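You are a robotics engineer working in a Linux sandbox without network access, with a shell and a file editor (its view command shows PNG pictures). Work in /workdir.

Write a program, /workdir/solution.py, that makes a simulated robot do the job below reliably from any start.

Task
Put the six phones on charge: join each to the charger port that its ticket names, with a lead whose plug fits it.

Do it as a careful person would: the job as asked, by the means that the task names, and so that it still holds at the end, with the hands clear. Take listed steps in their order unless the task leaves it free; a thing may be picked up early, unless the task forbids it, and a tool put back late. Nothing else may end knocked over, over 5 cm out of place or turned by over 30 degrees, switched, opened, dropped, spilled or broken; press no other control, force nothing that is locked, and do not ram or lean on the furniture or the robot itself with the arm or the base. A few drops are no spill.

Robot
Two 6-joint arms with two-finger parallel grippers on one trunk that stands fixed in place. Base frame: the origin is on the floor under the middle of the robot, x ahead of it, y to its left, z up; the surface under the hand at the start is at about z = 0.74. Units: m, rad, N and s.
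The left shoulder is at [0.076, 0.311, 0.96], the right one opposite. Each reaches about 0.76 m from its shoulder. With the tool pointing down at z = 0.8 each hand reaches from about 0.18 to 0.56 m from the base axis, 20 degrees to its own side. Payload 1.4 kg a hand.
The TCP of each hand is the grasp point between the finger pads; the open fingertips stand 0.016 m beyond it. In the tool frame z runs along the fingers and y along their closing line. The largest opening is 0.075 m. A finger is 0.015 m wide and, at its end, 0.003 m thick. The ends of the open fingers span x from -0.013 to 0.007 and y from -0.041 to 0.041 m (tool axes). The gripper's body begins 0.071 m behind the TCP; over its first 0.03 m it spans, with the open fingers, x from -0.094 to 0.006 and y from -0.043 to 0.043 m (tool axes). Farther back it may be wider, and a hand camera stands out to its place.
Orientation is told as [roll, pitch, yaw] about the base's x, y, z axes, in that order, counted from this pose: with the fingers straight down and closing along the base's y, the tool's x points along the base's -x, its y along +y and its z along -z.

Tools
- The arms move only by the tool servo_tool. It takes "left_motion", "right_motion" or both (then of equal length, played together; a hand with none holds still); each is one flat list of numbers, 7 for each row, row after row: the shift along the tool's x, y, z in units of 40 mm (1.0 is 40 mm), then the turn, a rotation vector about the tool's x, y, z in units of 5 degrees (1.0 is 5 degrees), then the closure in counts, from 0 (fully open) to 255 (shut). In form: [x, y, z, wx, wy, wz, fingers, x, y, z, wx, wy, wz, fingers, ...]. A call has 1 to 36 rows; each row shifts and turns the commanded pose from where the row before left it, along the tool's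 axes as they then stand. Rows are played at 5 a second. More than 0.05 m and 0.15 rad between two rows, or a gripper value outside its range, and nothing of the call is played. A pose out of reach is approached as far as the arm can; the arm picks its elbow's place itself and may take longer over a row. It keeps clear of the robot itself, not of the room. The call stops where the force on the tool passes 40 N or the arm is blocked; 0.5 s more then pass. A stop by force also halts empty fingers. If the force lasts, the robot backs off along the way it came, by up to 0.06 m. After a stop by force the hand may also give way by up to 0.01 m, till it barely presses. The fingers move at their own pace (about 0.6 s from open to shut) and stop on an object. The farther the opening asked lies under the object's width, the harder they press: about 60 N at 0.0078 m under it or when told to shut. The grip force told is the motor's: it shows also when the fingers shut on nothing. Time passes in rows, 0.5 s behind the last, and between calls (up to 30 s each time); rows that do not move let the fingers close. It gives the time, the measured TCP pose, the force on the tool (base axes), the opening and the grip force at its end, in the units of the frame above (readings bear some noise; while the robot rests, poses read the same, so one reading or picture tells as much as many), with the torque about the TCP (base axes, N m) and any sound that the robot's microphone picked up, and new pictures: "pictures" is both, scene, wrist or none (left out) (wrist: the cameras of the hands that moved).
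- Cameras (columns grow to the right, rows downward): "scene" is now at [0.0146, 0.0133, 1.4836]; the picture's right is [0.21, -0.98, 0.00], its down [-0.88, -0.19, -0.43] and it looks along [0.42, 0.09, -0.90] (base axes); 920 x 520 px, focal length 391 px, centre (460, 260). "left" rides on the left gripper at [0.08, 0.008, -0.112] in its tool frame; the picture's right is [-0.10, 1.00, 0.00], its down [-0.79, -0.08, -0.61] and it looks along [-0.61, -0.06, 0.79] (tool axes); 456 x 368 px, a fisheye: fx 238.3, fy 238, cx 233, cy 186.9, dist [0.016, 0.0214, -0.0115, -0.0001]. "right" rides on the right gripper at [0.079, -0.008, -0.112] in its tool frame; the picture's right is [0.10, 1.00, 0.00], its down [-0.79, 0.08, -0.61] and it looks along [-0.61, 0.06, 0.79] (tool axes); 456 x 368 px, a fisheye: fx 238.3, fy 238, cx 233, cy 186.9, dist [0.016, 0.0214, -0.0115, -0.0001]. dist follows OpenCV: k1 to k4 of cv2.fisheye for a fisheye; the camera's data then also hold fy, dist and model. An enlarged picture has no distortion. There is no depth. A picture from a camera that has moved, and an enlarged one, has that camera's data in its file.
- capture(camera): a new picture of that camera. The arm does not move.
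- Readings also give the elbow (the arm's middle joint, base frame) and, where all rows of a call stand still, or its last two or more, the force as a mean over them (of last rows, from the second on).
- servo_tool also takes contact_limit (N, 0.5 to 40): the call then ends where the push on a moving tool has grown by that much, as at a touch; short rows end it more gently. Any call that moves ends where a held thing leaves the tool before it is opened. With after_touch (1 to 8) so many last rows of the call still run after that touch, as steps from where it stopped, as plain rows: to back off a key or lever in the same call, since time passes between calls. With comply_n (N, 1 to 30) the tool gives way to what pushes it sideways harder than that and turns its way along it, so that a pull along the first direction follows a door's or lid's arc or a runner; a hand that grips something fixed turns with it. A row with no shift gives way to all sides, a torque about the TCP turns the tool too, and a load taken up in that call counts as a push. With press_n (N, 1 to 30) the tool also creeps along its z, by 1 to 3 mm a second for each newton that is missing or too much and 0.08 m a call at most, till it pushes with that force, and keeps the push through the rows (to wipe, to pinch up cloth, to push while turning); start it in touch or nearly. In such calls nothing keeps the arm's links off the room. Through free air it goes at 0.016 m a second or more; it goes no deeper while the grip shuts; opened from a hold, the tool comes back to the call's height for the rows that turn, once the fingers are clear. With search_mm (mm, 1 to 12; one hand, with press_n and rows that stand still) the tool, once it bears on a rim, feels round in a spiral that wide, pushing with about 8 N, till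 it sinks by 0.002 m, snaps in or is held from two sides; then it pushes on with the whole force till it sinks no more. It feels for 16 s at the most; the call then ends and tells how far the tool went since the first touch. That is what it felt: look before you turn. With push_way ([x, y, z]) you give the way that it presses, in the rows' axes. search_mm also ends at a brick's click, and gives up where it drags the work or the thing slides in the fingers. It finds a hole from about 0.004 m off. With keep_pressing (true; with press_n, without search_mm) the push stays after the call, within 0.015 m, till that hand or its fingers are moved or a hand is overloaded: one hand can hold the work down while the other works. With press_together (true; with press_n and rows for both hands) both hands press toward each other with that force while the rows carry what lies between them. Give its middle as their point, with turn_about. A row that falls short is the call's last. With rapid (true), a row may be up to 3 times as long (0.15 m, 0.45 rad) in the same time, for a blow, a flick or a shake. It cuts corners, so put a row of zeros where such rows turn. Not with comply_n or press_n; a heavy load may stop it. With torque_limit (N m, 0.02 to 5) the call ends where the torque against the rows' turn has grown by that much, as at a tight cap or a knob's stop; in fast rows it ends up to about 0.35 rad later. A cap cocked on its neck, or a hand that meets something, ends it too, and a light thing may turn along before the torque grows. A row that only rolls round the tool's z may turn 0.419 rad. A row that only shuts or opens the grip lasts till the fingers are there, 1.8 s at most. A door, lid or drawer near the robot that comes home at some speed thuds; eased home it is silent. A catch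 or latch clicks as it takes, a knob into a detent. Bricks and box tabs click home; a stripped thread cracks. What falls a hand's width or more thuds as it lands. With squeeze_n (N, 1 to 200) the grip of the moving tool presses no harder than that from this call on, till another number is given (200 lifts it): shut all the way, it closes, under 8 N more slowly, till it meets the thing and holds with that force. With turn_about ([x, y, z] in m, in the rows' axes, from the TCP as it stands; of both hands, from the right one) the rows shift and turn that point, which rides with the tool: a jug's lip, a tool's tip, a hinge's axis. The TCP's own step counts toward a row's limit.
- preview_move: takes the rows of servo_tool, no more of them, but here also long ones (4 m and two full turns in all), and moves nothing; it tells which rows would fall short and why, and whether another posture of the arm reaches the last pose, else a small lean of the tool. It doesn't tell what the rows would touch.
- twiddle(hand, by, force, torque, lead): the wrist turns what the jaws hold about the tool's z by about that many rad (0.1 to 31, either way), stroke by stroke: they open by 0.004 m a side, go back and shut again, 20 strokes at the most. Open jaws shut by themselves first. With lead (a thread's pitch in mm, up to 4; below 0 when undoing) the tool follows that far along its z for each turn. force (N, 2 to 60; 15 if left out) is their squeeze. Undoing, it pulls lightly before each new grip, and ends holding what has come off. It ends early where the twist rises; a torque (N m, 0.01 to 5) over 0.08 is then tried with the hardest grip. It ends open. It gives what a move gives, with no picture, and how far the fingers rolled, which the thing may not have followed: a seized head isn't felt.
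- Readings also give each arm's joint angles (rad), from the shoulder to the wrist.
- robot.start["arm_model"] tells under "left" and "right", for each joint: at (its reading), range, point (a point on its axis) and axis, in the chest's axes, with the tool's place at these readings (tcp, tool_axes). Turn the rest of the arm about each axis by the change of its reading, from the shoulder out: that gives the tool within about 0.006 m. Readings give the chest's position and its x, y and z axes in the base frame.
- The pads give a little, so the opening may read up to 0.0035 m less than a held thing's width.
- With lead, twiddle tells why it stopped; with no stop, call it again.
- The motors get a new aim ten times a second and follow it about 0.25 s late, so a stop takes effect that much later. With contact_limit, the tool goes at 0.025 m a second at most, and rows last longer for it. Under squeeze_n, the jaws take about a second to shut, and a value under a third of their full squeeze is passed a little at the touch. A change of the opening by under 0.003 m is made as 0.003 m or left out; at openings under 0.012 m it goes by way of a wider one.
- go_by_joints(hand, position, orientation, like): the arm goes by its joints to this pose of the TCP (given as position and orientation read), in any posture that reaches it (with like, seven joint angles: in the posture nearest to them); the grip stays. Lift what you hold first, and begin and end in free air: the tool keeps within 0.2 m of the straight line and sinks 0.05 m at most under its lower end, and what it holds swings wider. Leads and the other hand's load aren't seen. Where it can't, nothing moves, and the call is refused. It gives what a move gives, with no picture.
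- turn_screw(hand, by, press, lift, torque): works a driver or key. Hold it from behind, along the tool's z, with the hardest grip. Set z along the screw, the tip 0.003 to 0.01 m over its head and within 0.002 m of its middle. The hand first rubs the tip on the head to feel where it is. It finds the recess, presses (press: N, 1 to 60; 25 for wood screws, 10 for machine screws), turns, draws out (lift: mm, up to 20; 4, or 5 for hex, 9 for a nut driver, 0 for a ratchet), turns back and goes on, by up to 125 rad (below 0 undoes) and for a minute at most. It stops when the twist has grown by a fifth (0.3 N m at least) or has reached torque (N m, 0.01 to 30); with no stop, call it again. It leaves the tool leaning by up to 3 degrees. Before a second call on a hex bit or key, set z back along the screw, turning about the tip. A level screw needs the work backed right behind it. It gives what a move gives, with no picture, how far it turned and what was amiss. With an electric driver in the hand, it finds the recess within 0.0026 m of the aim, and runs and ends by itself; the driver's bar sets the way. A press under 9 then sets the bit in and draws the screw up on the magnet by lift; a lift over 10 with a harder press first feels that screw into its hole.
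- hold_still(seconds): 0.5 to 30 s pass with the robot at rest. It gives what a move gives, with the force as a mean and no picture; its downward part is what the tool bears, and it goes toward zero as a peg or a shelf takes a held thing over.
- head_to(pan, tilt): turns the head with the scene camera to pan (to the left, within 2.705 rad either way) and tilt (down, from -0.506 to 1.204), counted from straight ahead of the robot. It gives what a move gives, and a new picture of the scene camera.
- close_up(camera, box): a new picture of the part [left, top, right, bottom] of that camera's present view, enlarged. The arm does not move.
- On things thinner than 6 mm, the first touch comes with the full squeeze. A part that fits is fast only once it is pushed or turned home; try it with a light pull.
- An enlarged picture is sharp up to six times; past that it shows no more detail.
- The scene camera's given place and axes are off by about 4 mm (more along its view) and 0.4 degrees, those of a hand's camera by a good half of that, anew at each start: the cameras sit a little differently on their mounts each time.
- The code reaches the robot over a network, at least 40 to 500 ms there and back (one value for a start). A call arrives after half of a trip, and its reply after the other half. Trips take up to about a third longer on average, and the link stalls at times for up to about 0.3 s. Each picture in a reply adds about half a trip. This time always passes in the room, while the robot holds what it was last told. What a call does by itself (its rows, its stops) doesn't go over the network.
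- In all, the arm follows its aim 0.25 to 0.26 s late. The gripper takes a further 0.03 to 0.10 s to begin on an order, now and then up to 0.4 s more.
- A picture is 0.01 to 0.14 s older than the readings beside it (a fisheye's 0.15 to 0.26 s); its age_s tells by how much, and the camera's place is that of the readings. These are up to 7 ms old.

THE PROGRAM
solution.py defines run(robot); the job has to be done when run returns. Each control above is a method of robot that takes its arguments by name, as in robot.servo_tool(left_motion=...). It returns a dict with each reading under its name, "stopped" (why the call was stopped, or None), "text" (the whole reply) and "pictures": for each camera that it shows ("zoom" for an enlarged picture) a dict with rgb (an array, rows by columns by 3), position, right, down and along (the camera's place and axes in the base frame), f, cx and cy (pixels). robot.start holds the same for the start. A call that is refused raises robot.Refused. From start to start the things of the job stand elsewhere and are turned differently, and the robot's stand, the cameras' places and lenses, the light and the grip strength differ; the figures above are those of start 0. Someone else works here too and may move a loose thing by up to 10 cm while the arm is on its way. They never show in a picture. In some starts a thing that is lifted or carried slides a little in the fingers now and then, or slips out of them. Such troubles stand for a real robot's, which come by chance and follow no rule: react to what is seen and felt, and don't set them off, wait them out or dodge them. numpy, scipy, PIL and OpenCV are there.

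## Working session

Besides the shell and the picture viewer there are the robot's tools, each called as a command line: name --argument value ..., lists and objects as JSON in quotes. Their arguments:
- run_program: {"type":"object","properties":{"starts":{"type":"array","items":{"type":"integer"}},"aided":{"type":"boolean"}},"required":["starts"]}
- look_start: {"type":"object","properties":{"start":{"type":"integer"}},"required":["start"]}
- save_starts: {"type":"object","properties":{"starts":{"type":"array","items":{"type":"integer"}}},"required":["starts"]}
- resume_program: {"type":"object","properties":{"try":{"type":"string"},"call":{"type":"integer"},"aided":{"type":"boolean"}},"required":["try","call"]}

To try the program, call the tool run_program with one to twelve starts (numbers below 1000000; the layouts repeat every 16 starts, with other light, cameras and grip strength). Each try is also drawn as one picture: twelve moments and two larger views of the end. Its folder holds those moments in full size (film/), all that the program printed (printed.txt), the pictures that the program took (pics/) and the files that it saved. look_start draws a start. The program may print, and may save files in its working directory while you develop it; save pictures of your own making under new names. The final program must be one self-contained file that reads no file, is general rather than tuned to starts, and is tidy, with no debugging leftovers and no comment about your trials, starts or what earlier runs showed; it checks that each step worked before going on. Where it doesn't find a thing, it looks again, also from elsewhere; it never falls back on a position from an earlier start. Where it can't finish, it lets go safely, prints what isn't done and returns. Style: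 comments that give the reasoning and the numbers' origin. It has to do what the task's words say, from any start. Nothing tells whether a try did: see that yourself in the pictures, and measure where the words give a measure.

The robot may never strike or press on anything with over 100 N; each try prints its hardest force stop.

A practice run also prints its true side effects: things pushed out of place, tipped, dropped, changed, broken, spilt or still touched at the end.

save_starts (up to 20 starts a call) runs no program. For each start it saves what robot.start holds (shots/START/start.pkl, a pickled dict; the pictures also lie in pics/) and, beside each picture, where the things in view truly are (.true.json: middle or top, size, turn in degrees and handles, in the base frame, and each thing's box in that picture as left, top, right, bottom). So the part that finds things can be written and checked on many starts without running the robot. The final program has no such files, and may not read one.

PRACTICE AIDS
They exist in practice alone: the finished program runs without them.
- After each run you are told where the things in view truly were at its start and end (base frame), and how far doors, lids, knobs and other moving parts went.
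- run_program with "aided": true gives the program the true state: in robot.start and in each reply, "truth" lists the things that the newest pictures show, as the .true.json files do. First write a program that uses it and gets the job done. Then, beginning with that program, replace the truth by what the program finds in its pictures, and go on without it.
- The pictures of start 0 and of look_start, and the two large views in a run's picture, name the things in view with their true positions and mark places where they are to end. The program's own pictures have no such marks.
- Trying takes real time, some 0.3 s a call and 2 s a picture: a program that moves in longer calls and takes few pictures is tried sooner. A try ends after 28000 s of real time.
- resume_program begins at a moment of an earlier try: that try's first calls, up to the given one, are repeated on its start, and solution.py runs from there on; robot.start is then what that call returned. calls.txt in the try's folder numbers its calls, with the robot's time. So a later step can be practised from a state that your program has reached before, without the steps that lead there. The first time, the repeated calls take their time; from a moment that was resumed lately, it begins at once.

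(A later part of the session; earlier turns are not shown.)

```bash
cd /workdir; ls; ls dev runs shots; cat dev/exp.py; cat solution.py
```

```text
dev
pics
runs
shots
solution.py
start0
v
dev:
__pycache__
ba.pkl
ba.py
ba0.py
ba2.py
cmd_left.pkl
cmd_left_a.pkl
cmd_left_b.pkl
cmd_right.pkl
cmd_right_a.pkl
cmd_right_b.pkl
exp.py
geo.py
mont.py
plot.py
xs.pkl

runs:
002_start0
003_start0
004_start0
004_start1
005_start2
006_start0
007_start0
008_start0
009_start0
010_start0
011_start0
011_start21
011_start3

shots:
0
1
10
11
12
13
14
15
2
3
4
5
6
7
8
9
import numpy as np, pickle, os, time
from scipy.spatial.transform import Rotation as Rot
np.set_printoptions(precision=4,suppress=True,linewidth=200)
R0=np.diag([-1.,1,-1])
def rpy2R(rpy): return Rot.from_euler('xyz',rpy).as_matrix()@R0
def R2rpy(R): return Rot.from_matrix(R@R0.T).as_euler('xyz')
def ori(tilt,yaw): return rpy2R([0,-np.radians(tilt),np.radians(yaw)])
def proj(p,X):
    d=np.array(X)-p['position']; z=d@p['along']
    x,y=(d@p['right'])/z,(d@p['down'])/z
    if p.get('model')=='fisheye':
        r=np.hypot(x,y); th=np.arctan(r); k=p['dist']
        s=th*(1+k[0]*th**2+k[1]*th**4+k[2]*th**6+k[3]*th**8)/r; x*=s;y*=s
    return p['cx']+p['f']*x, p['cy']+p['f']*y
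class Arm:
    def __init__(s,robot,side):
        s.robot,s.side=robot,side; s.read(robot.start); s.cp,s.cR=s.p.copy(),s.R.copy(); s.g=0
    def read(s,r):
        s.r=r; s.p=np.array(r[s.side+'_position']); s.R=rpy2R(r[s.side+'_orientation']); s.F=np.array(r[s.side+'_force']); s.w=r[s.side+'_grip_width']
    def show(s,tag=''):
        print(tag,'t',s.r['time'],'p',s.p,'err mm',np.round((s.p-s.cp)*1e3,1),'rot',np.round(np.degrees(Rot.from_matrix(s.R@s.cR.T).as_rotvec()),1),'F',s.F,'w',s.w,s.r[s.side+'_grasp_force'],'stop',s.r['stopped'])
    def move(s,p=None,R=None,g=None,step=0.03,hold=0,tag='',**kw):
        p=s.cp if p is None else np.array(p,float); R=s.cR if R is None else R
        if g is not None: s.g=g
        rv=Rot.from_matrix(s.cR.T@R).as_rotvec()
        n=int(max(1,np.ceil(np.linalg.norm(p-s.cp)/step),np.ceil(np.linalg.norm(rv)/0.12)))
        rows=[];Rk=s.cR
        for k in range(n):
            rows+=list(Rk.T@(p-s.cp)/n/0.04)+list(np.degrees(rv)/n/5)+[s.g]
            Rk=Rk@Rot.from_rotvec(rv/n).as_matrix()
        rows+=[0,0,0,0,0,0,s.g]*hold
        r=s.robot.servo_tool(**{s.side+'_motion':[float(x) for x in rows]},**kw)
        s.cp,s.cR=p,R; s.read(r); s.show(tag)
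        if r['stopped']: s.cp,s.cR=s.p.copy(),s.R.copy()
        return r
    def joints(s,p,R):
        r=s.robot.go_by_joints(hand=s.side,position=[float(x) for x in p],orientation=[float(x) for x in R2rpy(R)])
        s.cp,s.cR=np.array(p,float),R; s.read(r); s.show('joints'); return r
def zoom(robot,cam,p,X,k=6):
    u,v=proj(p,X); h,w=p['rgb'].shape[:2]
    return robot.close_up(camera=cam,box=[int(u-w/2/k),int(v-h/2/k),int(u+w/2/k),int(v+h/2/k)])['pictures']['zoom']
IDX=[0,1,3,4,5,6]
class Kin:
    def __init__(s,m):
        s.ax=np.array(m['axis'],float)[IDX]; s.ax/=np.linalg.norm(s.ax,axis=1)[:,None]
        s.pt=np.array(m['point'],float)[IDX]+[0,0,0.96]; s.q0=np.array(m['at'])[IDX]; s.rg=np.array(m['range'])[IDX]
        s.tcp=np.array(m['tcp'])+[0,0,0.96]; s.R0=Rot.from_matrix(np.array(m['tool_axes']).T).as_matrix()
    def fk(s,q,jac=False):
        R=np.eye(3); t=np.zeros(3); A=[];P=[]
        rs=Rot.from_rotvec(s.ax*(q-s.q0)[:,None]).as_matrix()
        for a,p,r in zip(s.ax,s.pt,rs):
            A.append(R@a);P.append(R@p+t)
            t=R@(p-r@p)+t; R=R@r
        p=R@s.tcp+t
        if jac: return p,R@s.R0,np.vstack([np.cross(A,p-np.array(P)).T,np.array(A).T])
        return p,R@s.R0
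    def ik(s,p,R,q):
        q=np.array(q,float)
        for i in range(30):
            pp,RR,J=s.fk(q,True); e=np.r_[p-pp,Rot.from_matrix(R@RR.T).as_rotvec()]
            dq=np.linalg.solve(J.T@J+1e-6*np.eye(6),J.T@e); q+=dq*min(1,0.3/ (np.abs(dq).max()+1e-12))
            if np.abs(dq).max()<1e-7: break
        return q
UP=np.array([.0065,.019,.011,.017,.012,.009]); DN=np.array([.005,.027,.014,.014,.012,.008])
class JArm(Arm):
    def __init__(s,robot,side,model=None,cmd=None):
        s.K=Kin((model or robot.start['arm_model'])[side]); super().__init__(robot,side)
        if cmd: s.cp,s.cR,s.g=cmd
    def read(s,r):
        super().read(r); s.q=s.K.ik(s.p,s.R,np.array(r[s.side+'_joint angles'])[IDX])
    def show(s,tag=''):
        if tag is not None: super().show(tag)
    def goto(s,p,R,g=None,tol=1e-3,n=6,tag='',**kw):
        p=np.array(p,float); qd=s.K.ik(p,R,s.q)
        for i in range(n):
            d=qd-s.q; w=np.clip(d/0.003,-1,1)
            qc=qd+np.where(w>0,UP,DN)*w+(1-abs(w))*(UP-DN)/2
            r=s.move(*s.K.fk(qc),g=g,tag=None,hold=1,**kw)
            e=s.p-p
            print(tag,i,'err',np.round(e*1e3,1),np.round(np.degrees(Rot.from_matrix(s.R@R.T).as_rotvec()),1),'F',s.F,r['stopped'])
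            if np.linalg.norm(e)<tol or r['stopped']: break
        return r
    def save(s): pickle.dump((s.cp,s.cR,s.g),open(f'/workdir/dev/cmd_{s.side}.pkl','wb'))
def model(n): return pickle.load(open(f'/workdir/shots/{n}/start.pkl','rb'))['arm_model']
def cmd(side): return pickle.load(open(f'/workdir/dev/cmd_{side}.pkl','rb'))
def wz(robot,A,off,k=4):
    # zoom of own camera at a point in the tool frame
    m=1 if A.side=='left' else -1
    p=dict(position=np.array([.08,.008*m,-.112]),right=np.array([-.1*m,1,0]),down=np.array([-.79,-.08*m,-.61]),along=np.array([-.61,-.06*m,.79]),f=238.3,cx=233,cy=186.9,model='fisheye',dist=[0.016,0.0214,-0.0115,-0.0001])
    u,v=proj(p,np.array(off)); h=228/k
    return robot.close_up(camera=A.side,box=[int(u-h),int(v-h),int(u+h),int(v+h)])['pictures']['zoom']
KP=np.array([80,80,80,10,10,10.])
def push(A,p,R,F,tip,tag='',hold=1,show=True,**kw):
    qd=A.K.ik(np.array(p,float),R,A.q); _,_,J=A.K.fk(qd,True)
    F=np.array(F,float); tau=J.T@np.r_[F,np.cross(R@tip,F)]
    d=qd-A.q; w=np.clip(d/0.003,-1,1)
    qc=qd+np.where(w>0,UP,DN)*w+(1-abs(w))*(UP-DN)/2+tau/KP
    r=A.move(*A.K.fk(qc),tag=None,hold=hold,**kw)
    J=A.K.fk(A.q,True)[2]; tm=J.T@np.r_[A.F,r[A.side+'_ft_torque']]
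    if show: print(tag,'tip',np.round((A.p+A.R@tip)*1e3,1),'rot',np.round(np.degrees(Rot.from_matrix(A.R@R.T).as_rotvec()),1),'F',A.F,'kp',np.round(tm/(A.q-qc)),r['stopped'] or '')
    return r

def camof(A):
    m=1 if A.side=='left' else -1
    C=np.array([[-.1*m,1,0],[-.79,-.08*m,-.61],[-.61,-.06*m,.79]]).T; C=A.R@Rot.from_matrix(C).as_matrix()
    return dict(position=A.p+A.R@[.08,.008*m,-.112],right=C[:,0],down=C[:,1],along=C[:,2],f=238.3,cx=233,cy=186.9,model='fisheye',dist=[0.016,0.0214,-0.0115,-0.0001])
def wlook(robot,A,X,k):
    u,v=proj(camof(A),X); h=228/k; u=np.clip(u,h,456-h); v=np.clip(v,h,368-h) if h<184 else 184
    return robot.close_up(camera=A.side,box=[int(u-h),int(max(0,v-h)),int(u+h),int(min(368,v+h))])['pictures']['zoom']
import sys; sys.path.insert(0,'/workdir/dev')
from exp import *
def run(robot):
    rng=np.random.default_rng(1)
    L=JArm(robot,'left'); Rt=JArm(robot,'right')
    L.joints([0.25,0.5,1.0],ori(0,0)); Rt.joints([0.25,-0.5,1.0],ori(0,0))
    log=[]
    p=robot.head_to(pan=0,tilt=0.95)['pictures']['scene']
    for X in [(0.6,0.27,0.77),(0.58,0.02,0.77),(0.6,-0.23,0.77)]:
        log.append(('scene',None,zoom(robot,'scene',p,X,5.5)))
    for A,sg in ((L,1),(Rt,-1)):
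        A.joints([0.4,0.3*sg,0.85],ori(30,0))
        for y in (0.33,0.25,0.16,0.05,-0.02):
            y=y*sg+0.02
            A.goto([0.50,y,0.80],ori(30,0),n=2)
            log.append((A.side,A.r,wlook(robot,A,[0.545,y,0.775],2)))
            log.append((A.side,A.r,wlook(robot,A,[0.545,y,0.775],5)))
        for k in range(14):
            P=[rng.uniform(0.38,0.48),sg*rng.uniform(-0.06,0.25),rng.uniform(0.785,0.85)]
            yaw=np.degrees(np.arctan2(0.02-P[1],0.66-P[0]))*0.8+rng.uniform(-15,15)
            A.move(P,ori(rng.uniform(20,38),yaw),hold=4)
            d=np.linalg.norm(camof(A)['position']-[0.55,0.02,0.775])
            log.append((A.side,A.r,wlook(robot,A,[0.55,0.02,0.775],np.clip(d/0.13,1.4,5))))
        A.move([0.4,0.3*sg,0.9],ori(30,0))
        A.joints([0.25,0.5*sg,1.0],ori(0,0))
    pickle.dump((robot.start['arm_model'],log),open('log.pkl','wb'))
    print('\n'*2000)
```

```bash
cd /workdir; cat dev/ba0.py dev/ba.py dev/ba2.py dev/mont.py dev/plot.py dev/geo.py
```

```text
import sys; sys.path.insert(0,'/workdir/dev')
from exp import *
import cv2
def P(p,X):
    d=np.asarray(X)-p['position']; z=d@p['along']
    return np.stack([p['cx']+p['f']*(d@p['right'])/z, p['cy']+p['f']*(d@p['down'])/z],-1)
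def onz(p,u,v,z):
    d=p['along']+p['right']*(u-p['cx'])/p['f']+p['down']*(v-p['cy'])/p['f']; return p['position']+d*(z-p['position'][2])/d[2]
def rectify(p,x0,x1,y0,y1,z,res):
    xs=np.arange(x1,x0,-res); ys=np.arange(y1,y0,-res)
    G=np.stack(np.broadcast_arrays(xs[:,None],ys[None,:],z),-1); uv=P(p,G).astype(np.float32)
    return cv2.remap(p['rgb'],uv[...,0],uv[...,1],cv2.INTER_CUBIC)
if __name__=='__main__':
    ims=[]
    for run in ['011_start0','011_start3','011_start21']:
        m,log=pickle.load(open(f'runs/{run}/log.pkl','rb'))
        im=np.max([rectify(l[2],0.49,0.73,-0.42,0.48,0.778,0.0005) for l in log[:3]],0)
        for y in np.arange(-0.4,0.48,0.05): cv2.line(im,(int((0.48-y)/0.0005),470),(int((0.48-y)/0.0005),480),(255,255,0))
        for x in np.arange(0.5,0.73,0.05): cv2.line(im,(0,int((0.73-x)/0.0005)),(20,int((0.73-x)/0.0005)),(255,255,0))
        ims.append(im)
    cv2.imwrite('v/a.png',np.vstack(ims)[...,::-1])
import sys; sys.path.insert(0,'/workdir/dev')
from ba0 import *
from scipy.optimize import least_squares
from scipy import ndimage as ndi
from scipy.sparse import lil_matrix
par=dict(pz=0.030,pw=0.0134,ph=0.0056,top=0.049,sx0=0.006,sx1=0.039,sw=0.028,tw=0.038,tl=0.040,qw=0.0095,qh=0.004,rr=0.002)
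for i,y in enumerate([0.333,0.247,0.163,-0.163,-0.249,-0.336]):
    par.update({f'y{i}':y,f'x{i}':0.0,f'z{i}':0.031,f'tz{i}':0.037,f'tx{i}':0.083 if i in(1,5) else 0.051,f'ty{i}':0.0})
def rect(c,a,b,n,m,fa=0.8,fb=0.8):
    c,a,b=map(np.array,(c,a,b)); X=[];N=[]
    for s in (-1,1):
        for t in np.linspace(-fa,fa,n): X.append(c+s*b+t*a); N.append(s*b/np.linalg.norm(b))
        for t in np.linspace(-fb,fb,m): X.append(c+s*a+t*b); N.append(s*a/np.linalg.norm(a))
    return np.array(X),np.array(N)
def station(p):
    X=[];N=[];S=[];F=[];G=[]
    def add(xn,sign,face,g): X.append(xn[0]);N.append(xn[1]);S.extend([sign]*len(xn[0]));F.extend([face]*len(xn[0]));G.extend([g]*len(xn[0]))
    for i in range(6):
        y=(2.5-i)*0.034
        add(rect([0,y,p['pz']],[0,p['pw']/2,0],[0,0,p['ph']/2],5,3,.7,.5),1,[-1,0,0],0)
        add(rect([(p['sx0']+p['sx1'])/2,y,p['top']],[0,p['sw']/2,0],[(p['sx1']-p['sx0'])/2,0,0],6,5,.65,.65),1,[0,0,1],1)
        add(rect([p[f'tx{i}'],p[f'y{i}']+p[f'ty{i}'],p[f'tz{i}']],[0,p['tw']/2,0],[p['tl']/2,0,0],8,6),-1,[0,0,1],2)
        c=np.array([p[f'x{i}'],p[f'y{i}'],p[f'z{i}']])
        if i in (1,5):
            a=np.arange(12)*np.pi/6; n=np.c_[0*a,np.cos(a),np.sin(a)]; add((c+n*p['rr'],n),1,[-1,0,0],3)
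        else: add(rect(c,[0,p['qw']/2,0],[0,0,p['qh']/2],5,3,.7,.5),1,[-1,0,0],3)
    return np.vstack(X),np.vstack(N),np.array(S),np.array(F,float),np.array(G)
def cam(p,x):
    C=np.c_[p['right'],p['down'],p['along']]; C=Rot.from_matrix(C).as_matrix()
    r=Rot.from_rotvec(x[3:]).as_matrix(); C=r@C
    q=dict(p); q.update(position=p['position']+x[:3]-ORG,right=C[:,0],down=C[:,1],along=C[:,2]); return q
ORG=np.array([0.545,0.022,0.74])
def normals(c,X,N,F):
    T=np.cross(N,F); uv=P(c,X); t=P(c,X+T*1e-4)-uv; t/=np.linalg.norm(t,axis=1)[:,None]
    n=np.c_[t[:,1],-t[:,0]]; n*=np.sign(np.sum(n*(P(c,X+N*1e-4)-uv),1))[:,None]
    return uv,n,t
def grads(p,s):
    g=np.log(p['rgb'].astype(np.float32).mean(2)+60)
    return ndi.gaussian_filter(g,s,order=(0,1)),ndi.gaussian_filter(g,s,order=(1,0))
def resp(G,uv,n):
    return sum(ndi.map_coordinates(g,[uv[...,1],uv[...,0]],order=1,cval=0)*n[...,k] for k,g in enumerate(G))
def vis(c,X):
    uv=P(c,X);h,w=c['rgb'].shape[:2]; return ((X-c['position'])@c['along']>0.05)&(uv[:,0]>3)&(uv[:,0]<w-4)&(uv[:,1]>3)&(uv[:,1]<h-4)
def coarse(p,x,M,rng):
    X,N,S,F,_=M; best=(-1,)
    G=grads(p,1.5)
    c=cam(p,x); k=(X-c['position'])@c['along']>0.08; k&=np.abs(P(c,X)-np.array(p['rgb'].shape[1::-1])/2).max(1)<p['rgb'].shape[1]*0.6
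    for roll in np.radians([-3,-2,-1,0,1,2,3]):
      for dz in (-0.008,0,0.008):
        xx=x.copy(); xx[3:]=(Rot.from_rotvec(c['along']*roll)*Rot.from_rotvec(x[3:])).as_rotvec(); xx[:3]+=c['along']*dz
        cc=cam(p,xx); uv,n,t=normals(cc,X[k],N[k],F[k]); n=n*S[k,None]
        sc=np.zeros((2*rng+1,2*rng+1)); Gp=[np.pad(np.clip(g,-0.06,0.06),400) for g in G]
        for (u,v),nn in zip(np.round(uv).astype(int)+400,n):
            if min(u,v)-rng<0 or v+rng>=Gp[0].shape[0] or u+rng>=Gp[0].shape[1]: continue
            sc+=Gp[0][v-rng:v+rng+1,u-rng:u+rng+1]*nn[0]+Gp[1][v-rng:v+rng+1,u-rng:u+rng+1]*nn[1]
        j=np.unravel_index(sc.argmax(),sc.shape)
        if sc.max()>best[0]: best=(sc.max(),xx,uv+[j[1]-rng,j[0]-rng])
    _,xx,tgt=best
    f=lambda d:np.r_[(P(cam(p,xx+d),X[k])-tgt).ravel(),d[:3]*3000]
    return xx+least_squares(f,np.zeros(6)).x
def measure(p,x,M,rng,s=1.0):
    X,N,S,F,_=M; c=cam(p,x); k=np.where(vis(c,X))[0]
    uv,n,t=normals(c,X[k],N[k],F[k]); G=p.setdefault(('G',s),None) or grads(p,s); p[('G',s)]=G
    ds=np.arange(-rng,rng+.01,0.5)
    r=np.mean([resp(G,uv[:,None]+n[:,None]*ds[None,:,None]+t[:,None]*o,n[:,None]) for o in(-1,0,1)],0)*S[k,None]
    j=r[:,1:-1].argmax(1)+1; i=np.arange(len(k)); a,b,cc=r[i,j-1],r[i,j],r[i,j+1]
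    ok=(b>0.06)&(b>=a)&(b>=cc); d=ds[j]+0.25*(a-cc)/(a-2*b+cc-1e-9)
    return k[ok],(uv+n*d[:,None])[ok],n[ok]
def refine(p,x,M,rngs):
    for rng in rngs:
        k,m,n=measure(p,x,M,rng)
        f=lambda y:np.r_[np.sum((P(cam(p,y),M[0][k])-m)*n,1),y[:3]*30,y[3:]*5]
        s=least_squares(f,x,loss='cauchy',f_scale=rng/4); x=s.x
    return x,(np.abs(s.fun[:-6])<0.7).sum()
def draw(p,x,M):
    im=p['rgb'].copy(); c=cam(p,x); k=vis(c,M[0])
    for u,v in P(c,M[0][k]): cv2.circle(im,(int(round(u*8)),int(round(v*8))),8,(255,0,255),-1,cv2.LINE_AA,3)
    return im
if __name__=='__main__':
    pics=[]
    for run in ['011_start0','011_start3','011_start21']:
        m,log=pickle.load(open(f'runs/{run}/log.pkl','rb'))
        pics+=[(run,l[0],l[1],l[2]) for l in log]
    M=station(par); xs=[]
    for run,side,r,p in pics:
        x=coarse(p,np.zeros(6),M,int(p['f']*(0.03 if side=='scene' else 0.11))); x,n=refine(p,x,M,[8,5,3]); xs.append(x)
        print(run,side,int(p['f']),n,np.round(x[:3]*1e3,1),np.round(np.degrees(x[3:]),2),flush=True)
        for k in list(p): 
            if isinstance(k,tuple): del p[k]
    pickle.dump(xs,open('dev/xs.pkl','wb'))
    ims=[cv2.resize(draw(p[3],x,M),(456,456))[::-1,::-1] for p,x in list(zip(pics,xs))[:16]]
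    cv2.imwrite('v/a.png',np.vstack([np.hstack(ims[i:i+4]) for i in range(0,16,4)])[...,::-1])
from ba import *
import ba
pics=[]
for run in ['011_start0','011_start3','011_start21']:
    m,log=pickle.load(open(f'runs/{run}/log.pkl','rb'))
    pics+=[(run,l[0],l[1],l[2]) for l in log]
xs=pickle.load(open('dev/xs.pkl','rb'))
grp=[];keys={}
for i,(run,side,r,p) in enumerate(pics):
    k=(run,side) if side=='scene' else i
    grp.append(keys.setdefault(k,len(keys)))
X=np.zeros((len(keys),6))
for g,x,p in zip(grp,xs,pics): X[g]=x
par.update(tx0=.051,tx2=.053,tx3=.049,tx4=.052,sx0=0.007,sx1=0.039)
M=station(par)
for g in {g for g,p in zip(grp,pics) if p[1]=='scene'}:
    ps=[p[3] for gg,p in zip(grp,pics) if gg==g]; x=coarse(ps[1],np.zeros(6),M,70); X[g]=x
names=[k for k in par if k not in('pz',) and not k.startswith('ty')]
for it,rng in enumerate([8,6,5,4,3,3,2,2,1.5,1.5]):
    M=station(par); dM=[]
    for k in names:
        q=dict(par); q[k]+=1e-5; dM.append((station(q)[0]-M[0])/1e-5)
    dM=np.array(dM); n_=len(names); H=np.zeros((n_+X.size,)*2); b=np.zeros(len(H)); tot=[];cnt=[]
    for g,(run,side,r,p) in zip(grp,pics):
        x=X[g]; k,m,n=measure(p,x,M,rng); p.pop(('G',1.0))
        c=cam(p,x); f=lambda c,Y:np.sum((P(c,Y)-m)*n,1); r0=f(c,M[0][k])
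        JX=np.array([(f(c,M[0][k]+e*1e-6)-r0)/1e-6 for e in np.eye(3)]).T
        J=np.c_[np.einsum('pkj,kj->kp',dM[:,k],JX),np.array([(f(cam(p,x+e*1e-6),M[0][k])-r0)/1e-6 for e in np.eye(6)]).T]
        w=1/(1+(r0/(rng/4))**2); idx=np.r_[np.arange(n_),n_+6*g+np.arange(6)]
        H[np.ix_(idx,idx)]+=J.T@(J*w[:,None]); b[idx]+=J.T@(w*r0); tot+=list(r0); cnt.append((abs(r0)<0.5).sum())
    for g in range(len(X)):
        i=n_+6*g+np.arange(6); w=np.array([60,60,60,15,15,15.])**2; H[i,i]+=w; b[i]+=w*X[g]
    H[range(n_),range(n_)]+=1e4
    d=-np.linalg.solve(H,b)
    for k,v in zip(names,d): par[k]+=v
    X+=d[n_:].reshape(-1,6); print(it,len(tot),np.median(np.abs(tot)),flush=True)
print({k:round(v*1e3,2) for k,v in par.items()})
C=np.linalg.inv(H)*0.2**2
pickle.dump((par,[X[g] for g in grp],[C[n_+6*g:n_+6*g+6,n_+6*g:n_+6*g+6] for g in grp],cnt),open('dev/ba.pkl','wb'))
for g,(run,side,r,p),c in zip(grp,pics,cnt):
    print(run,side,int(p['f']),c,np.round(X[g,:3]*1e3,1),np.round(np.degrees(X[g,3:]),2),np.round(np.sqrt(np.diag(C)[n_+6*g:n_+6*g+3])*1e3,1))
import sys
from PIL import Image, ImageDraw
import os
def mont(files,out,cols=3,rot=True,size=None):
    ims=[]
    for f in files:
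        im=Image.open(f).convert('RGB')
        if rot and im.width==456: im=im.rotate(180)
        if size: im=im.resize((size,int(size*im.height/im.width)),Image.LANCZOS)
        ImageDraw.Draw(im).text((3,3),os.path.basename(f),fill=(255,255,0))
        ims.append(im)
    w=max(i.width for i in ims);h=max(i.height for i in ims)
    W=Image.new('RGB',(w*min(cols,len(ims)),h*((len(ims)+cols-1)//cols)))
    for k,i in enumerate(ims): W.paste(i,((k%cols)*w,(k//cols)*h))
    W.save(out)
if __name__=='__main__':
    a=sys.argv[1:]; cols=3;size=None
    while a[0][0]=='-':
        if a[0]=='-c': cols=int(a[1])
        if a[0]=='-s': size=int(a[1])
        a=a[2:]
    mont(a[1:],a[0],cols,size=size)
import numpy as np, cv2
COL=[(200,0,0),(0,0,220),(0,150,0),(0,140,255),(200,0,200),(150,150,0),(0,0,0),(120,120,120)]
def panel(series,title='',w=600,h=280,dots=False):
    im=np.full((h,w,3),255,np.uint8)
    xs=np.concatenate([np.asarray(s[0],float) for s in series]); ys=np.concatenate([np.asarray(s[1],float) for s in series])
    x0,x1,y0,y1=np.nanmin(xs),np.nanmax(xs),np.nanmin(ys),np.nanmax(ys)
    if x1==x0:x1+=1
    if y1==y0:y1+=1
    X=lambda x:int(50+(x-x0)/(x1-x0)*(w-60)); Y=lambda y:int(h-20-(y-y0)/(y1-y0)*(h-40))
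    for y in np.linspace(y0,y1,5):
        cv2.line(im,(50,Y(y)),(w-10,Y(y)),(225,225,225)); cv2.putText(im,f'{y:.3g}',(0,Y(y)+4),0,0.38,(0,0,0))
    for x in np.linspace(x0,x1,5): cv2.putText(im,f'{x:.3g}',(X(x)-15,h-5),0,0.38,(0,0,0))
    if y0<0<y1: cv2.line(im,(50,Y(0)),(w-10,Y(0)),(150,150,150))
    for k,s in enumerate(series):
        pts=[(X(a),Y(b)) for a,b in zip(s[0],s[1]) if np.isfinite(b)]
        if not dots: cv2.polylines(im,[np.array(pts,np.int32)],False,COL[k%8],1,cv2.LINE_AA)
        for p in pts: cv2.circle(im,p,2,COL[k%8],-1)
    cv2.putText(im,title,(55,13),0,0.45,(0,0,0)); return im
def grid(ps,cols,out):
    while len(ps)%cols: ps.append(np.full_like(ps[0],255))
    cv2.imwrite(out,np.vstack([np.hstack(ps[i:i+cols]) for i in range(0,len(ps),cols)]))
import numpy as np, json, pickle
from scipy.spatial.transform import Rotation as Rot
from PIL import Image
def loadpic(path):
    d=json.load(open(path+'.json'))
    for k in ('position','right','down','along'): d[k]=np.array(d[k])
    d['rgb']=np.array(Image.open(path+'.png').convert('RGB'))
    return d
def ray(p,u,v):
    d=p['along']+p['right']*(u-p['cx'])/p['f']+p['down']*(v-p['cy'])/p['f']
    return d/np.linalg.norm(d)
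def onz(p,u,v,z):
    d=ray(p,u,v); return p['position']+d*(z-p['position'][2])/d[2]
def onx(p,u,v,x):
    d=ray(p,u,v); return p['position']+d*(x-p['position'][0])/d[0]
def proj(p,X):
    d=np.array(X)-p['position']; z=d@p['along']
    return np.array([p['cx']+p['f']*(d@p['right'])/z, p['cy']+p['f']*(d@p['down'])/z]).T
R0=np.diag([-1.,1,-1])
def rpy2R(rpy): return Rot.from_euler('xyz',rpy).as_matrix()@R0
def R2rpy(R): return Rot.from_matrix(R@R0.T).as_euler('xyz')
def fk(m,q):
    R=np.eye(3); t=np.zeros(3)
    for a,p,q0,qq in zip(m['axis'],m['point'],m['at'],q):
        a=np.array(a,float)
        if not a.any(): continue
        r=Rot.from_rotvec(a/np.linalg.norm(a)*(qq-q0)).as_matrix(); p=np.array(p)
        t=R@(p-r@p)+t; R=R@r
    return R@np.array(m['tcp'])+t+[0,0,0.96], R@np.array(m['tool_axes']).T
def ik(m,pos,R,q0=None):
    from scipy.optimize import least_squares
    idx=[0,1,3,4,5,6]
    q=np.array(m['at'] if q0 is None else q0,float); rg=np.array(m['range'])
    def f(x):
        qq=q.copy(); qq[idx]=x; p,r=fk(m,qq)
        return np.r_[p-pos,0.2*Rot.from_matrix(r@R.T).as_rotvec()]
    s=least_squares(f,q[idx],bounds=(rg[idx,0],rg[idx,1]))
    return s.x,np.linalg.norm(s.fun)
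```

View /workdir/start0/pics/000_scene.png

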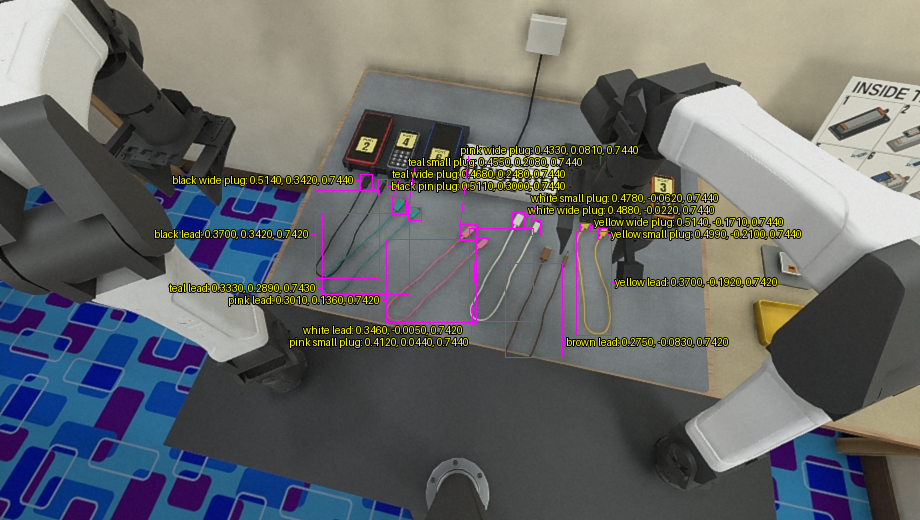

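```bash
cd /workdir; for r in runs/*; do echo $r $(ls $r/pics/*.png | wc -l); done; ls runs/004_start1/pics runs/007_start0/pics runs/010_start0/pics runs/009_start0/pics; cat runs/010_start0/calls.txt | cut -c1-150 | tail -50; ls v
```

```text
runs/002_start0 10
runs/003_start0 11
runs/004_start0 3
runs/004_start1 3
runs/005_start2 3
runs/006_start0 13
runs/007_start0 12
runs/008_start0 8
runs/009_start0 10
runs/010_start0 10
runs/011_start0 55
runs/011_start21 55
runs/011_start3 55
runs/004_start1/pics:
000_left.json
000_left.png
000_right.json
000_right.png
000_scene.json
000_scene.png

runs/007_start0/pics:
034_zoom.json
034_zoom.png
035_right.json
035_right.png
038_zoom.json
038_zoom.png
039_zoom.json
039_zoom.png
042_zoom.json
042_zoom.png
043_zoom.json
043_zoom.png
050_right.json
050_right.png
051_zoom.json
051_zoom.png
052_zoom.json
052_zoom.png
057_zoom.json
057_zoom.png
058_zoom.json
058_zoom.png
059_scene.json
059_scene.png

runs/009_start0/pics:
061_scene.json
061_scene.png
062_right.json
062_right.png
066_zoom.json
066_zoom.png
067_zoom.json
067_zoom.png
074_zoom.json
074_zoom.png
075_zoom.json
075_zoom.png
082_zoom.json
082_zoom.png
083_zoom.json
083_zoom.png
087_zoom.json
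087_zoom.png
088_zoom.json
088_zoom.png

runs/010_start0/pics:
061_scene.json
061_scene.png
062_right.json
062_right.png
073_zoom.json
073_zoom.png
074_zoom.json
074_zoom.png
081_zoom.json
081_zoom.png
082_zoom.json
082_zoom.png
089_zoom.json
089_zoom.png
090_zoom.json
090_zoom.png
094_zoom.json
094_zoom.png
095_zoom.json
095_zoom.png
32 27.7 s servo_tool
33 27.8 s close_up
34 27.9 s close_up
35 29.3 s servo_tool
36 29.4 s close_up
37 29.6 s close_up
38 31.4 s servo_tool
39 32.4 s servo_tool
40 33.6 s servo_tool
41 35.3 s servo_tool
42 36.3 s servo_tool
43 36.4 s capture
44 36.6 s close_up
45 36.7 s close_up
46 37.8 s servo_tool
47 38.8 s servo_tool
48 39.8 s servo_tool
49 39.9 s close_up
50 40.0 s close_up
51 40.1 s capture
52 40.3 s capture
53 41.4 s servo_tool
54 42.4 s servo_tool
55 43.4 s servo_tool
56 44.3 s servo_tool
57 45.3 s servo_tool
58 46.4 s servo_tool
59 47.3 s servo_tool
60 48.3 s servo_tool
61 49.3 s servo_tool
62 49.4 s close_up
63 49.6 s close_up
64 50.6 s servo_tool
65 51.6 s servo_tool
66 52.6 s servo_tool
67 53.6 s servo_tool
68 54.6 s servo_tool
69 54.7 s close_up
70 54.9 s close_up
71 55.9 s servo_tool
72 56.9 s servo_tool
73 57.9 s servo_tool
74 59.6 s servo_tool
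75 60.6 s servo_tool
76 60.7 s close_up
77 60.9 s close_up
78 63.1 s servo_tool
79 64.5 s servo_tool
80 64.6 s close_up
81 64.7 s close_up
a.png
all0.png
all1.png
```

```bash
cd /workdir; cat runs/010_start0/printed.txt | grep -v '^$' | cut -c1-220 | tail -60; cat shots/0/pics/000_scene.true.json | head -60
```

```text
0.504 tip [531.8  74.1 770.5] rot [ 0.1  0.4 -0.1] F [-4.5  2.   0.5] kp [ 15. -44.  88. -77.   2.  -6.] 
0.506 tip [533.9  73.3 772.5] rot [ 0.1  0.2 -0.1] F [-4.4  2.2  0.9] kp [   3.  -20.   84. -284.  -12.  -17.] 
0.508 tip [537.5  71.6 772.8] rot [-0.1 -0.1 -0.1] F [-5.3  3.   1.1] kp [  -23.   -24.   138. -1738.    17.    -5.] 
0.510 tip [537.1  73.2 772.3] rot [0.  0.1 0. ] F [-4.7  3.2  0.6] kp [-48. -24.  68. -62.  27.  -8.] 
0.512 tip [538.5  73.5 771.7] rot [ 0.3  0.3 -0.3] F [-5.3  3.   0.7] kp [ -19.  -28.   85. -102.   15.  -22.] 
0.514 tip [540.2  73.5 771.8] rot [ 0.3  0.4 -0.1] F [-6.6  3.3  0.7] kp [  1. -37. 113. 484.   8. 114.] 
0.516 tip [541.   73.2 771.5] rot [ 0.4  0.6 -0.2] F [-8.   3.2  2.8] kp [ 31.  -3.  96.  70.   2. -10.] 
0.518 tip [541.2  73.2 771.5] rot [ 0.5  0.8 -0.3] F [-8.9  3.2  2.6] kp [ 41. -12.  94.  71.  -5.  -7.] 
0.520 tip [541.8  73.  771.7] rot [ 0.6  1.1 -0.3] F [-8.5  3.   3.3] kp [37.  5. 87. 48. -2. -5.] 
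2 tip [542.5  73.6 772.9] rot [ 0.6  0.8 -0.2] F [ 2.7 -3.2  0.7] kp [ 66. -29.  93. -10.  14.  -9.] 
4 tip [543.6  73.5 772.5] rot [ 0.3  0.5 -0.2] F [-2.  -2.4  1.5] kp [  83. -131. 1441.    1.   18.  -13.] 
6 tip [544.4  73.6 772.5] rot [ 0.3  0.4 -0.1] F [-7.5  0.4  2.7] kp [61. -0. 65. 10. 10. 21.] 
8 tip [546.3  73.5 772.6] rot [0.2 0.2 0. ] F [-15.7   2.9   1.8] kp [  72. -505.  113.   18.   14.  -14.] 
10 tip [547.4  73.8 773.1] rot [ 0.2  0.1 -0.1] F [-17.6   2.8   1.4] kp [  75. -529.   95.   17.   13.  -21.] 
12 tip [548.8  74.  773.2] rot [ 0.1  0.  -0.1] F [-18.8   3.8   1. ] kp [   62. -1867.    89.    16.    10.    50.] 
15 tip [553.9  74.2 773.7] rot [-0.1 -0.4  0.2] F [-20.8   2.6  -0.6] kp [ 78. 399.  98.  16.  11. -35.] 
18 tip [555.   74.3 774.1] rot [ 0.2 -0.   0.3] F [-26.8   4.5   1.9] kp [ 67. 392.  91.  16.  10.  -8.] 
21 tip [550.5  73.1 772.7] rot [ 0.2  0.8 -0.3] F [-2.5  0.1  1.7] kp [  7. -60.   2.   1.   1.   4.] stopped in row 3 (left hand): the arm was blocked; the commanded pose is now the measured one
24 tip [550.3  73.3 772.6] rot [-0.1  0.7  0.9] F [ 0.8 -2.4  1.9] kp [ 14. -37. -14.  -1.   2.   4.] 
 tip [381.7  98.7 745.9] rot [ 8.2 29.5 -7.3] F [ 2.8 -1.2 -0.9] kp [-4.  7. -7. -2. -1. -3.] 
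 t 64.5 p [0.3569 0.1007 0.7702] err mm [-162.   32.  -25.] rot [ 9.2 32.2 -7.8] F [ 2.6 -1.8 -1.6] w 0.0248 0.0 stop None
{"time_s": 0.0, "things": [{"name": "white lead", "centre": [0.346, -0.005, 0.742], "corners": [[0.464, -0.015, 0.744], [0.25, 0.038, 0.742], [0.245, 0.009, 0.742], [0.456, -0.056, 0.744]], "top_z": 0.744, "box": [469, 228, 533, 321]}, {"name": "white wide plug", "centre": [0.488, -0.022, 0.744], "size": [0.016, 0.009, 0.037], "yaw": -105.0, "tilt": 90, "foot_top_z": [0.74, 0.749], "box": [512, 212, 524, 229]}, {"name": "white small plug", "centre": [0.478, -0.062, 0.744], "size": [0.012, 0.008, 0.03], "yaw": -105.0, "tilt": 90, "foot_top_z": [0.74, 0.748], "box": [531, 220, 540, 235]}, {"name": "black lead", "centre": [0.37, 0.342, 0.742], "corners": [[0.488, 0.346, 0.744], [0.269, 0.373, 0.742], [0.268, 0.343, 0.742], [0.485, 0.304, 0.744]], "top_z": 0.744, "box": [315, 190, 379, 278]}, {"name": "black wide plug", "centre": [0.514, 0.342, 0.744], "size": [0.016, 0.009, 0.037], "yaw": -98.0, "tilt": 90, "foot_top_z": [0.74, 0.749], "box": [360, 174, 372, 190]}, {"name": "black pin plug", "centre": [0.511, 0.3, 0.744], "size": [0.008, 0.008, 0.038], "yaw": -98.0, "tilt": 90, "foot_top_z": [0.74, 0.748], "box": [378, 179, 387, 195]}, {"name": "yellow lead", "centre": [0.37, -0.192, 0.742], "corners": [[0.478, -0.202, 0.744], [0.49, -0.161, 0.744], [0.268, -0.193, 0.742], [0.273, -0.227, 0.742]], "top_z": 0.744, "box": [576, 231, 611, 335]}, {"name": "yellow wide plug", "centre": [0.514, -0.171, 0.744], "size": [0.016, 0.009, 0.037], "yaw": -112.0, "tilt": 90, "foot_top_z": [0.74, 0.749], "box": [580, 223, 590, 231]}, {"name": "yellow small plug", "centre": [0.499, -0.21, 0.744], "size": [0.012, 0.008, 0.03], "yaw": -112.0, "tilt": 90, "foot_top_z": [0.74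, 0.748], "box": [598, 228, 607, 239]}, {"name": "teal lead", "centre": [0.333, 0.289, 0.743], "corners": [[0.444, 0.257, 0.744], [0.244, 0.347, 0.744], [0.234, 0.317, 0.742], [0.435, 0.218, 0.744]], "top_z": 0.745, "box": [322, 213, 409, 294]}, {"name": "teal wide plug", "centre": [0.468, 0.248, 0.744], "size": [0.016, 0.009, 0.037], "yaw": -110.0, "tilt": 90, "foot_top_z": [0.74, 0.749], "box": [392, 197, 406, 214]}, {"name": "teal small plug", "centre": [0.455, 0.208, 0.744], "size": [0.012, 0.008, 0.03], "yaw": -117.0, "tilt": 90, "foot_top_z": [0.74, 0.748], "box": [408, 207, 421, 220]}, {"name": "pink lead", "centre": [0.301, 0.136, 0.742], "corners": [[0.411, 0.094, 0.744], [0.22, 0.204, 0.742], [0.205, 0.176, 0.742], [0.393, 0.056, 0.744]], "top_z": 0.744, "box": [386, 239, 476, 322]}, {"name": "pink wide plug", "centre": [0.433, 0.081, 0.744], "size": [0.016, 0.009, 0.037], "yaw": -121.0, "tilt": 90, "foot_top_z": [0.74, 0.749], "box": [460, 224, 476, 240]}, {"name": "pink small plug", "centre": [0.412, 0.044, 0.744], "size": [0.012, 0.008, 0.03], "yaw": -121.0, "tilt": 90, "foot_top_z": [0.74, 0.748], "box": [475, 238, 489, 251]}, {"name": "brown lead", "centre": [0.275, -0.083, 0.742], "corners": [[0.393, -0.086, 0.744], [0.176, -0.046, 0.742], [0.173, -0.076, 0.742], [0.388, -0.128, 0.744]], "top_z": 0.744, "box": [505, 263, 562, 357]}]}
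```

```bash
cd /workdir; python3 dev/mont.py -c 4 v/a.png runs/007_start0/pics/0{34,38,39,42,43,51,52,57}_zoom.png runs/010_start0/pics/0{73,74,89,90}_zoom.png; python3 dev/mont.py -c 2 v/b.png $(ls runs/002_start0/pics/*zoom.png runs/003_start0/pics/*zoom.png | head -8)
```

```text
(no output)
```

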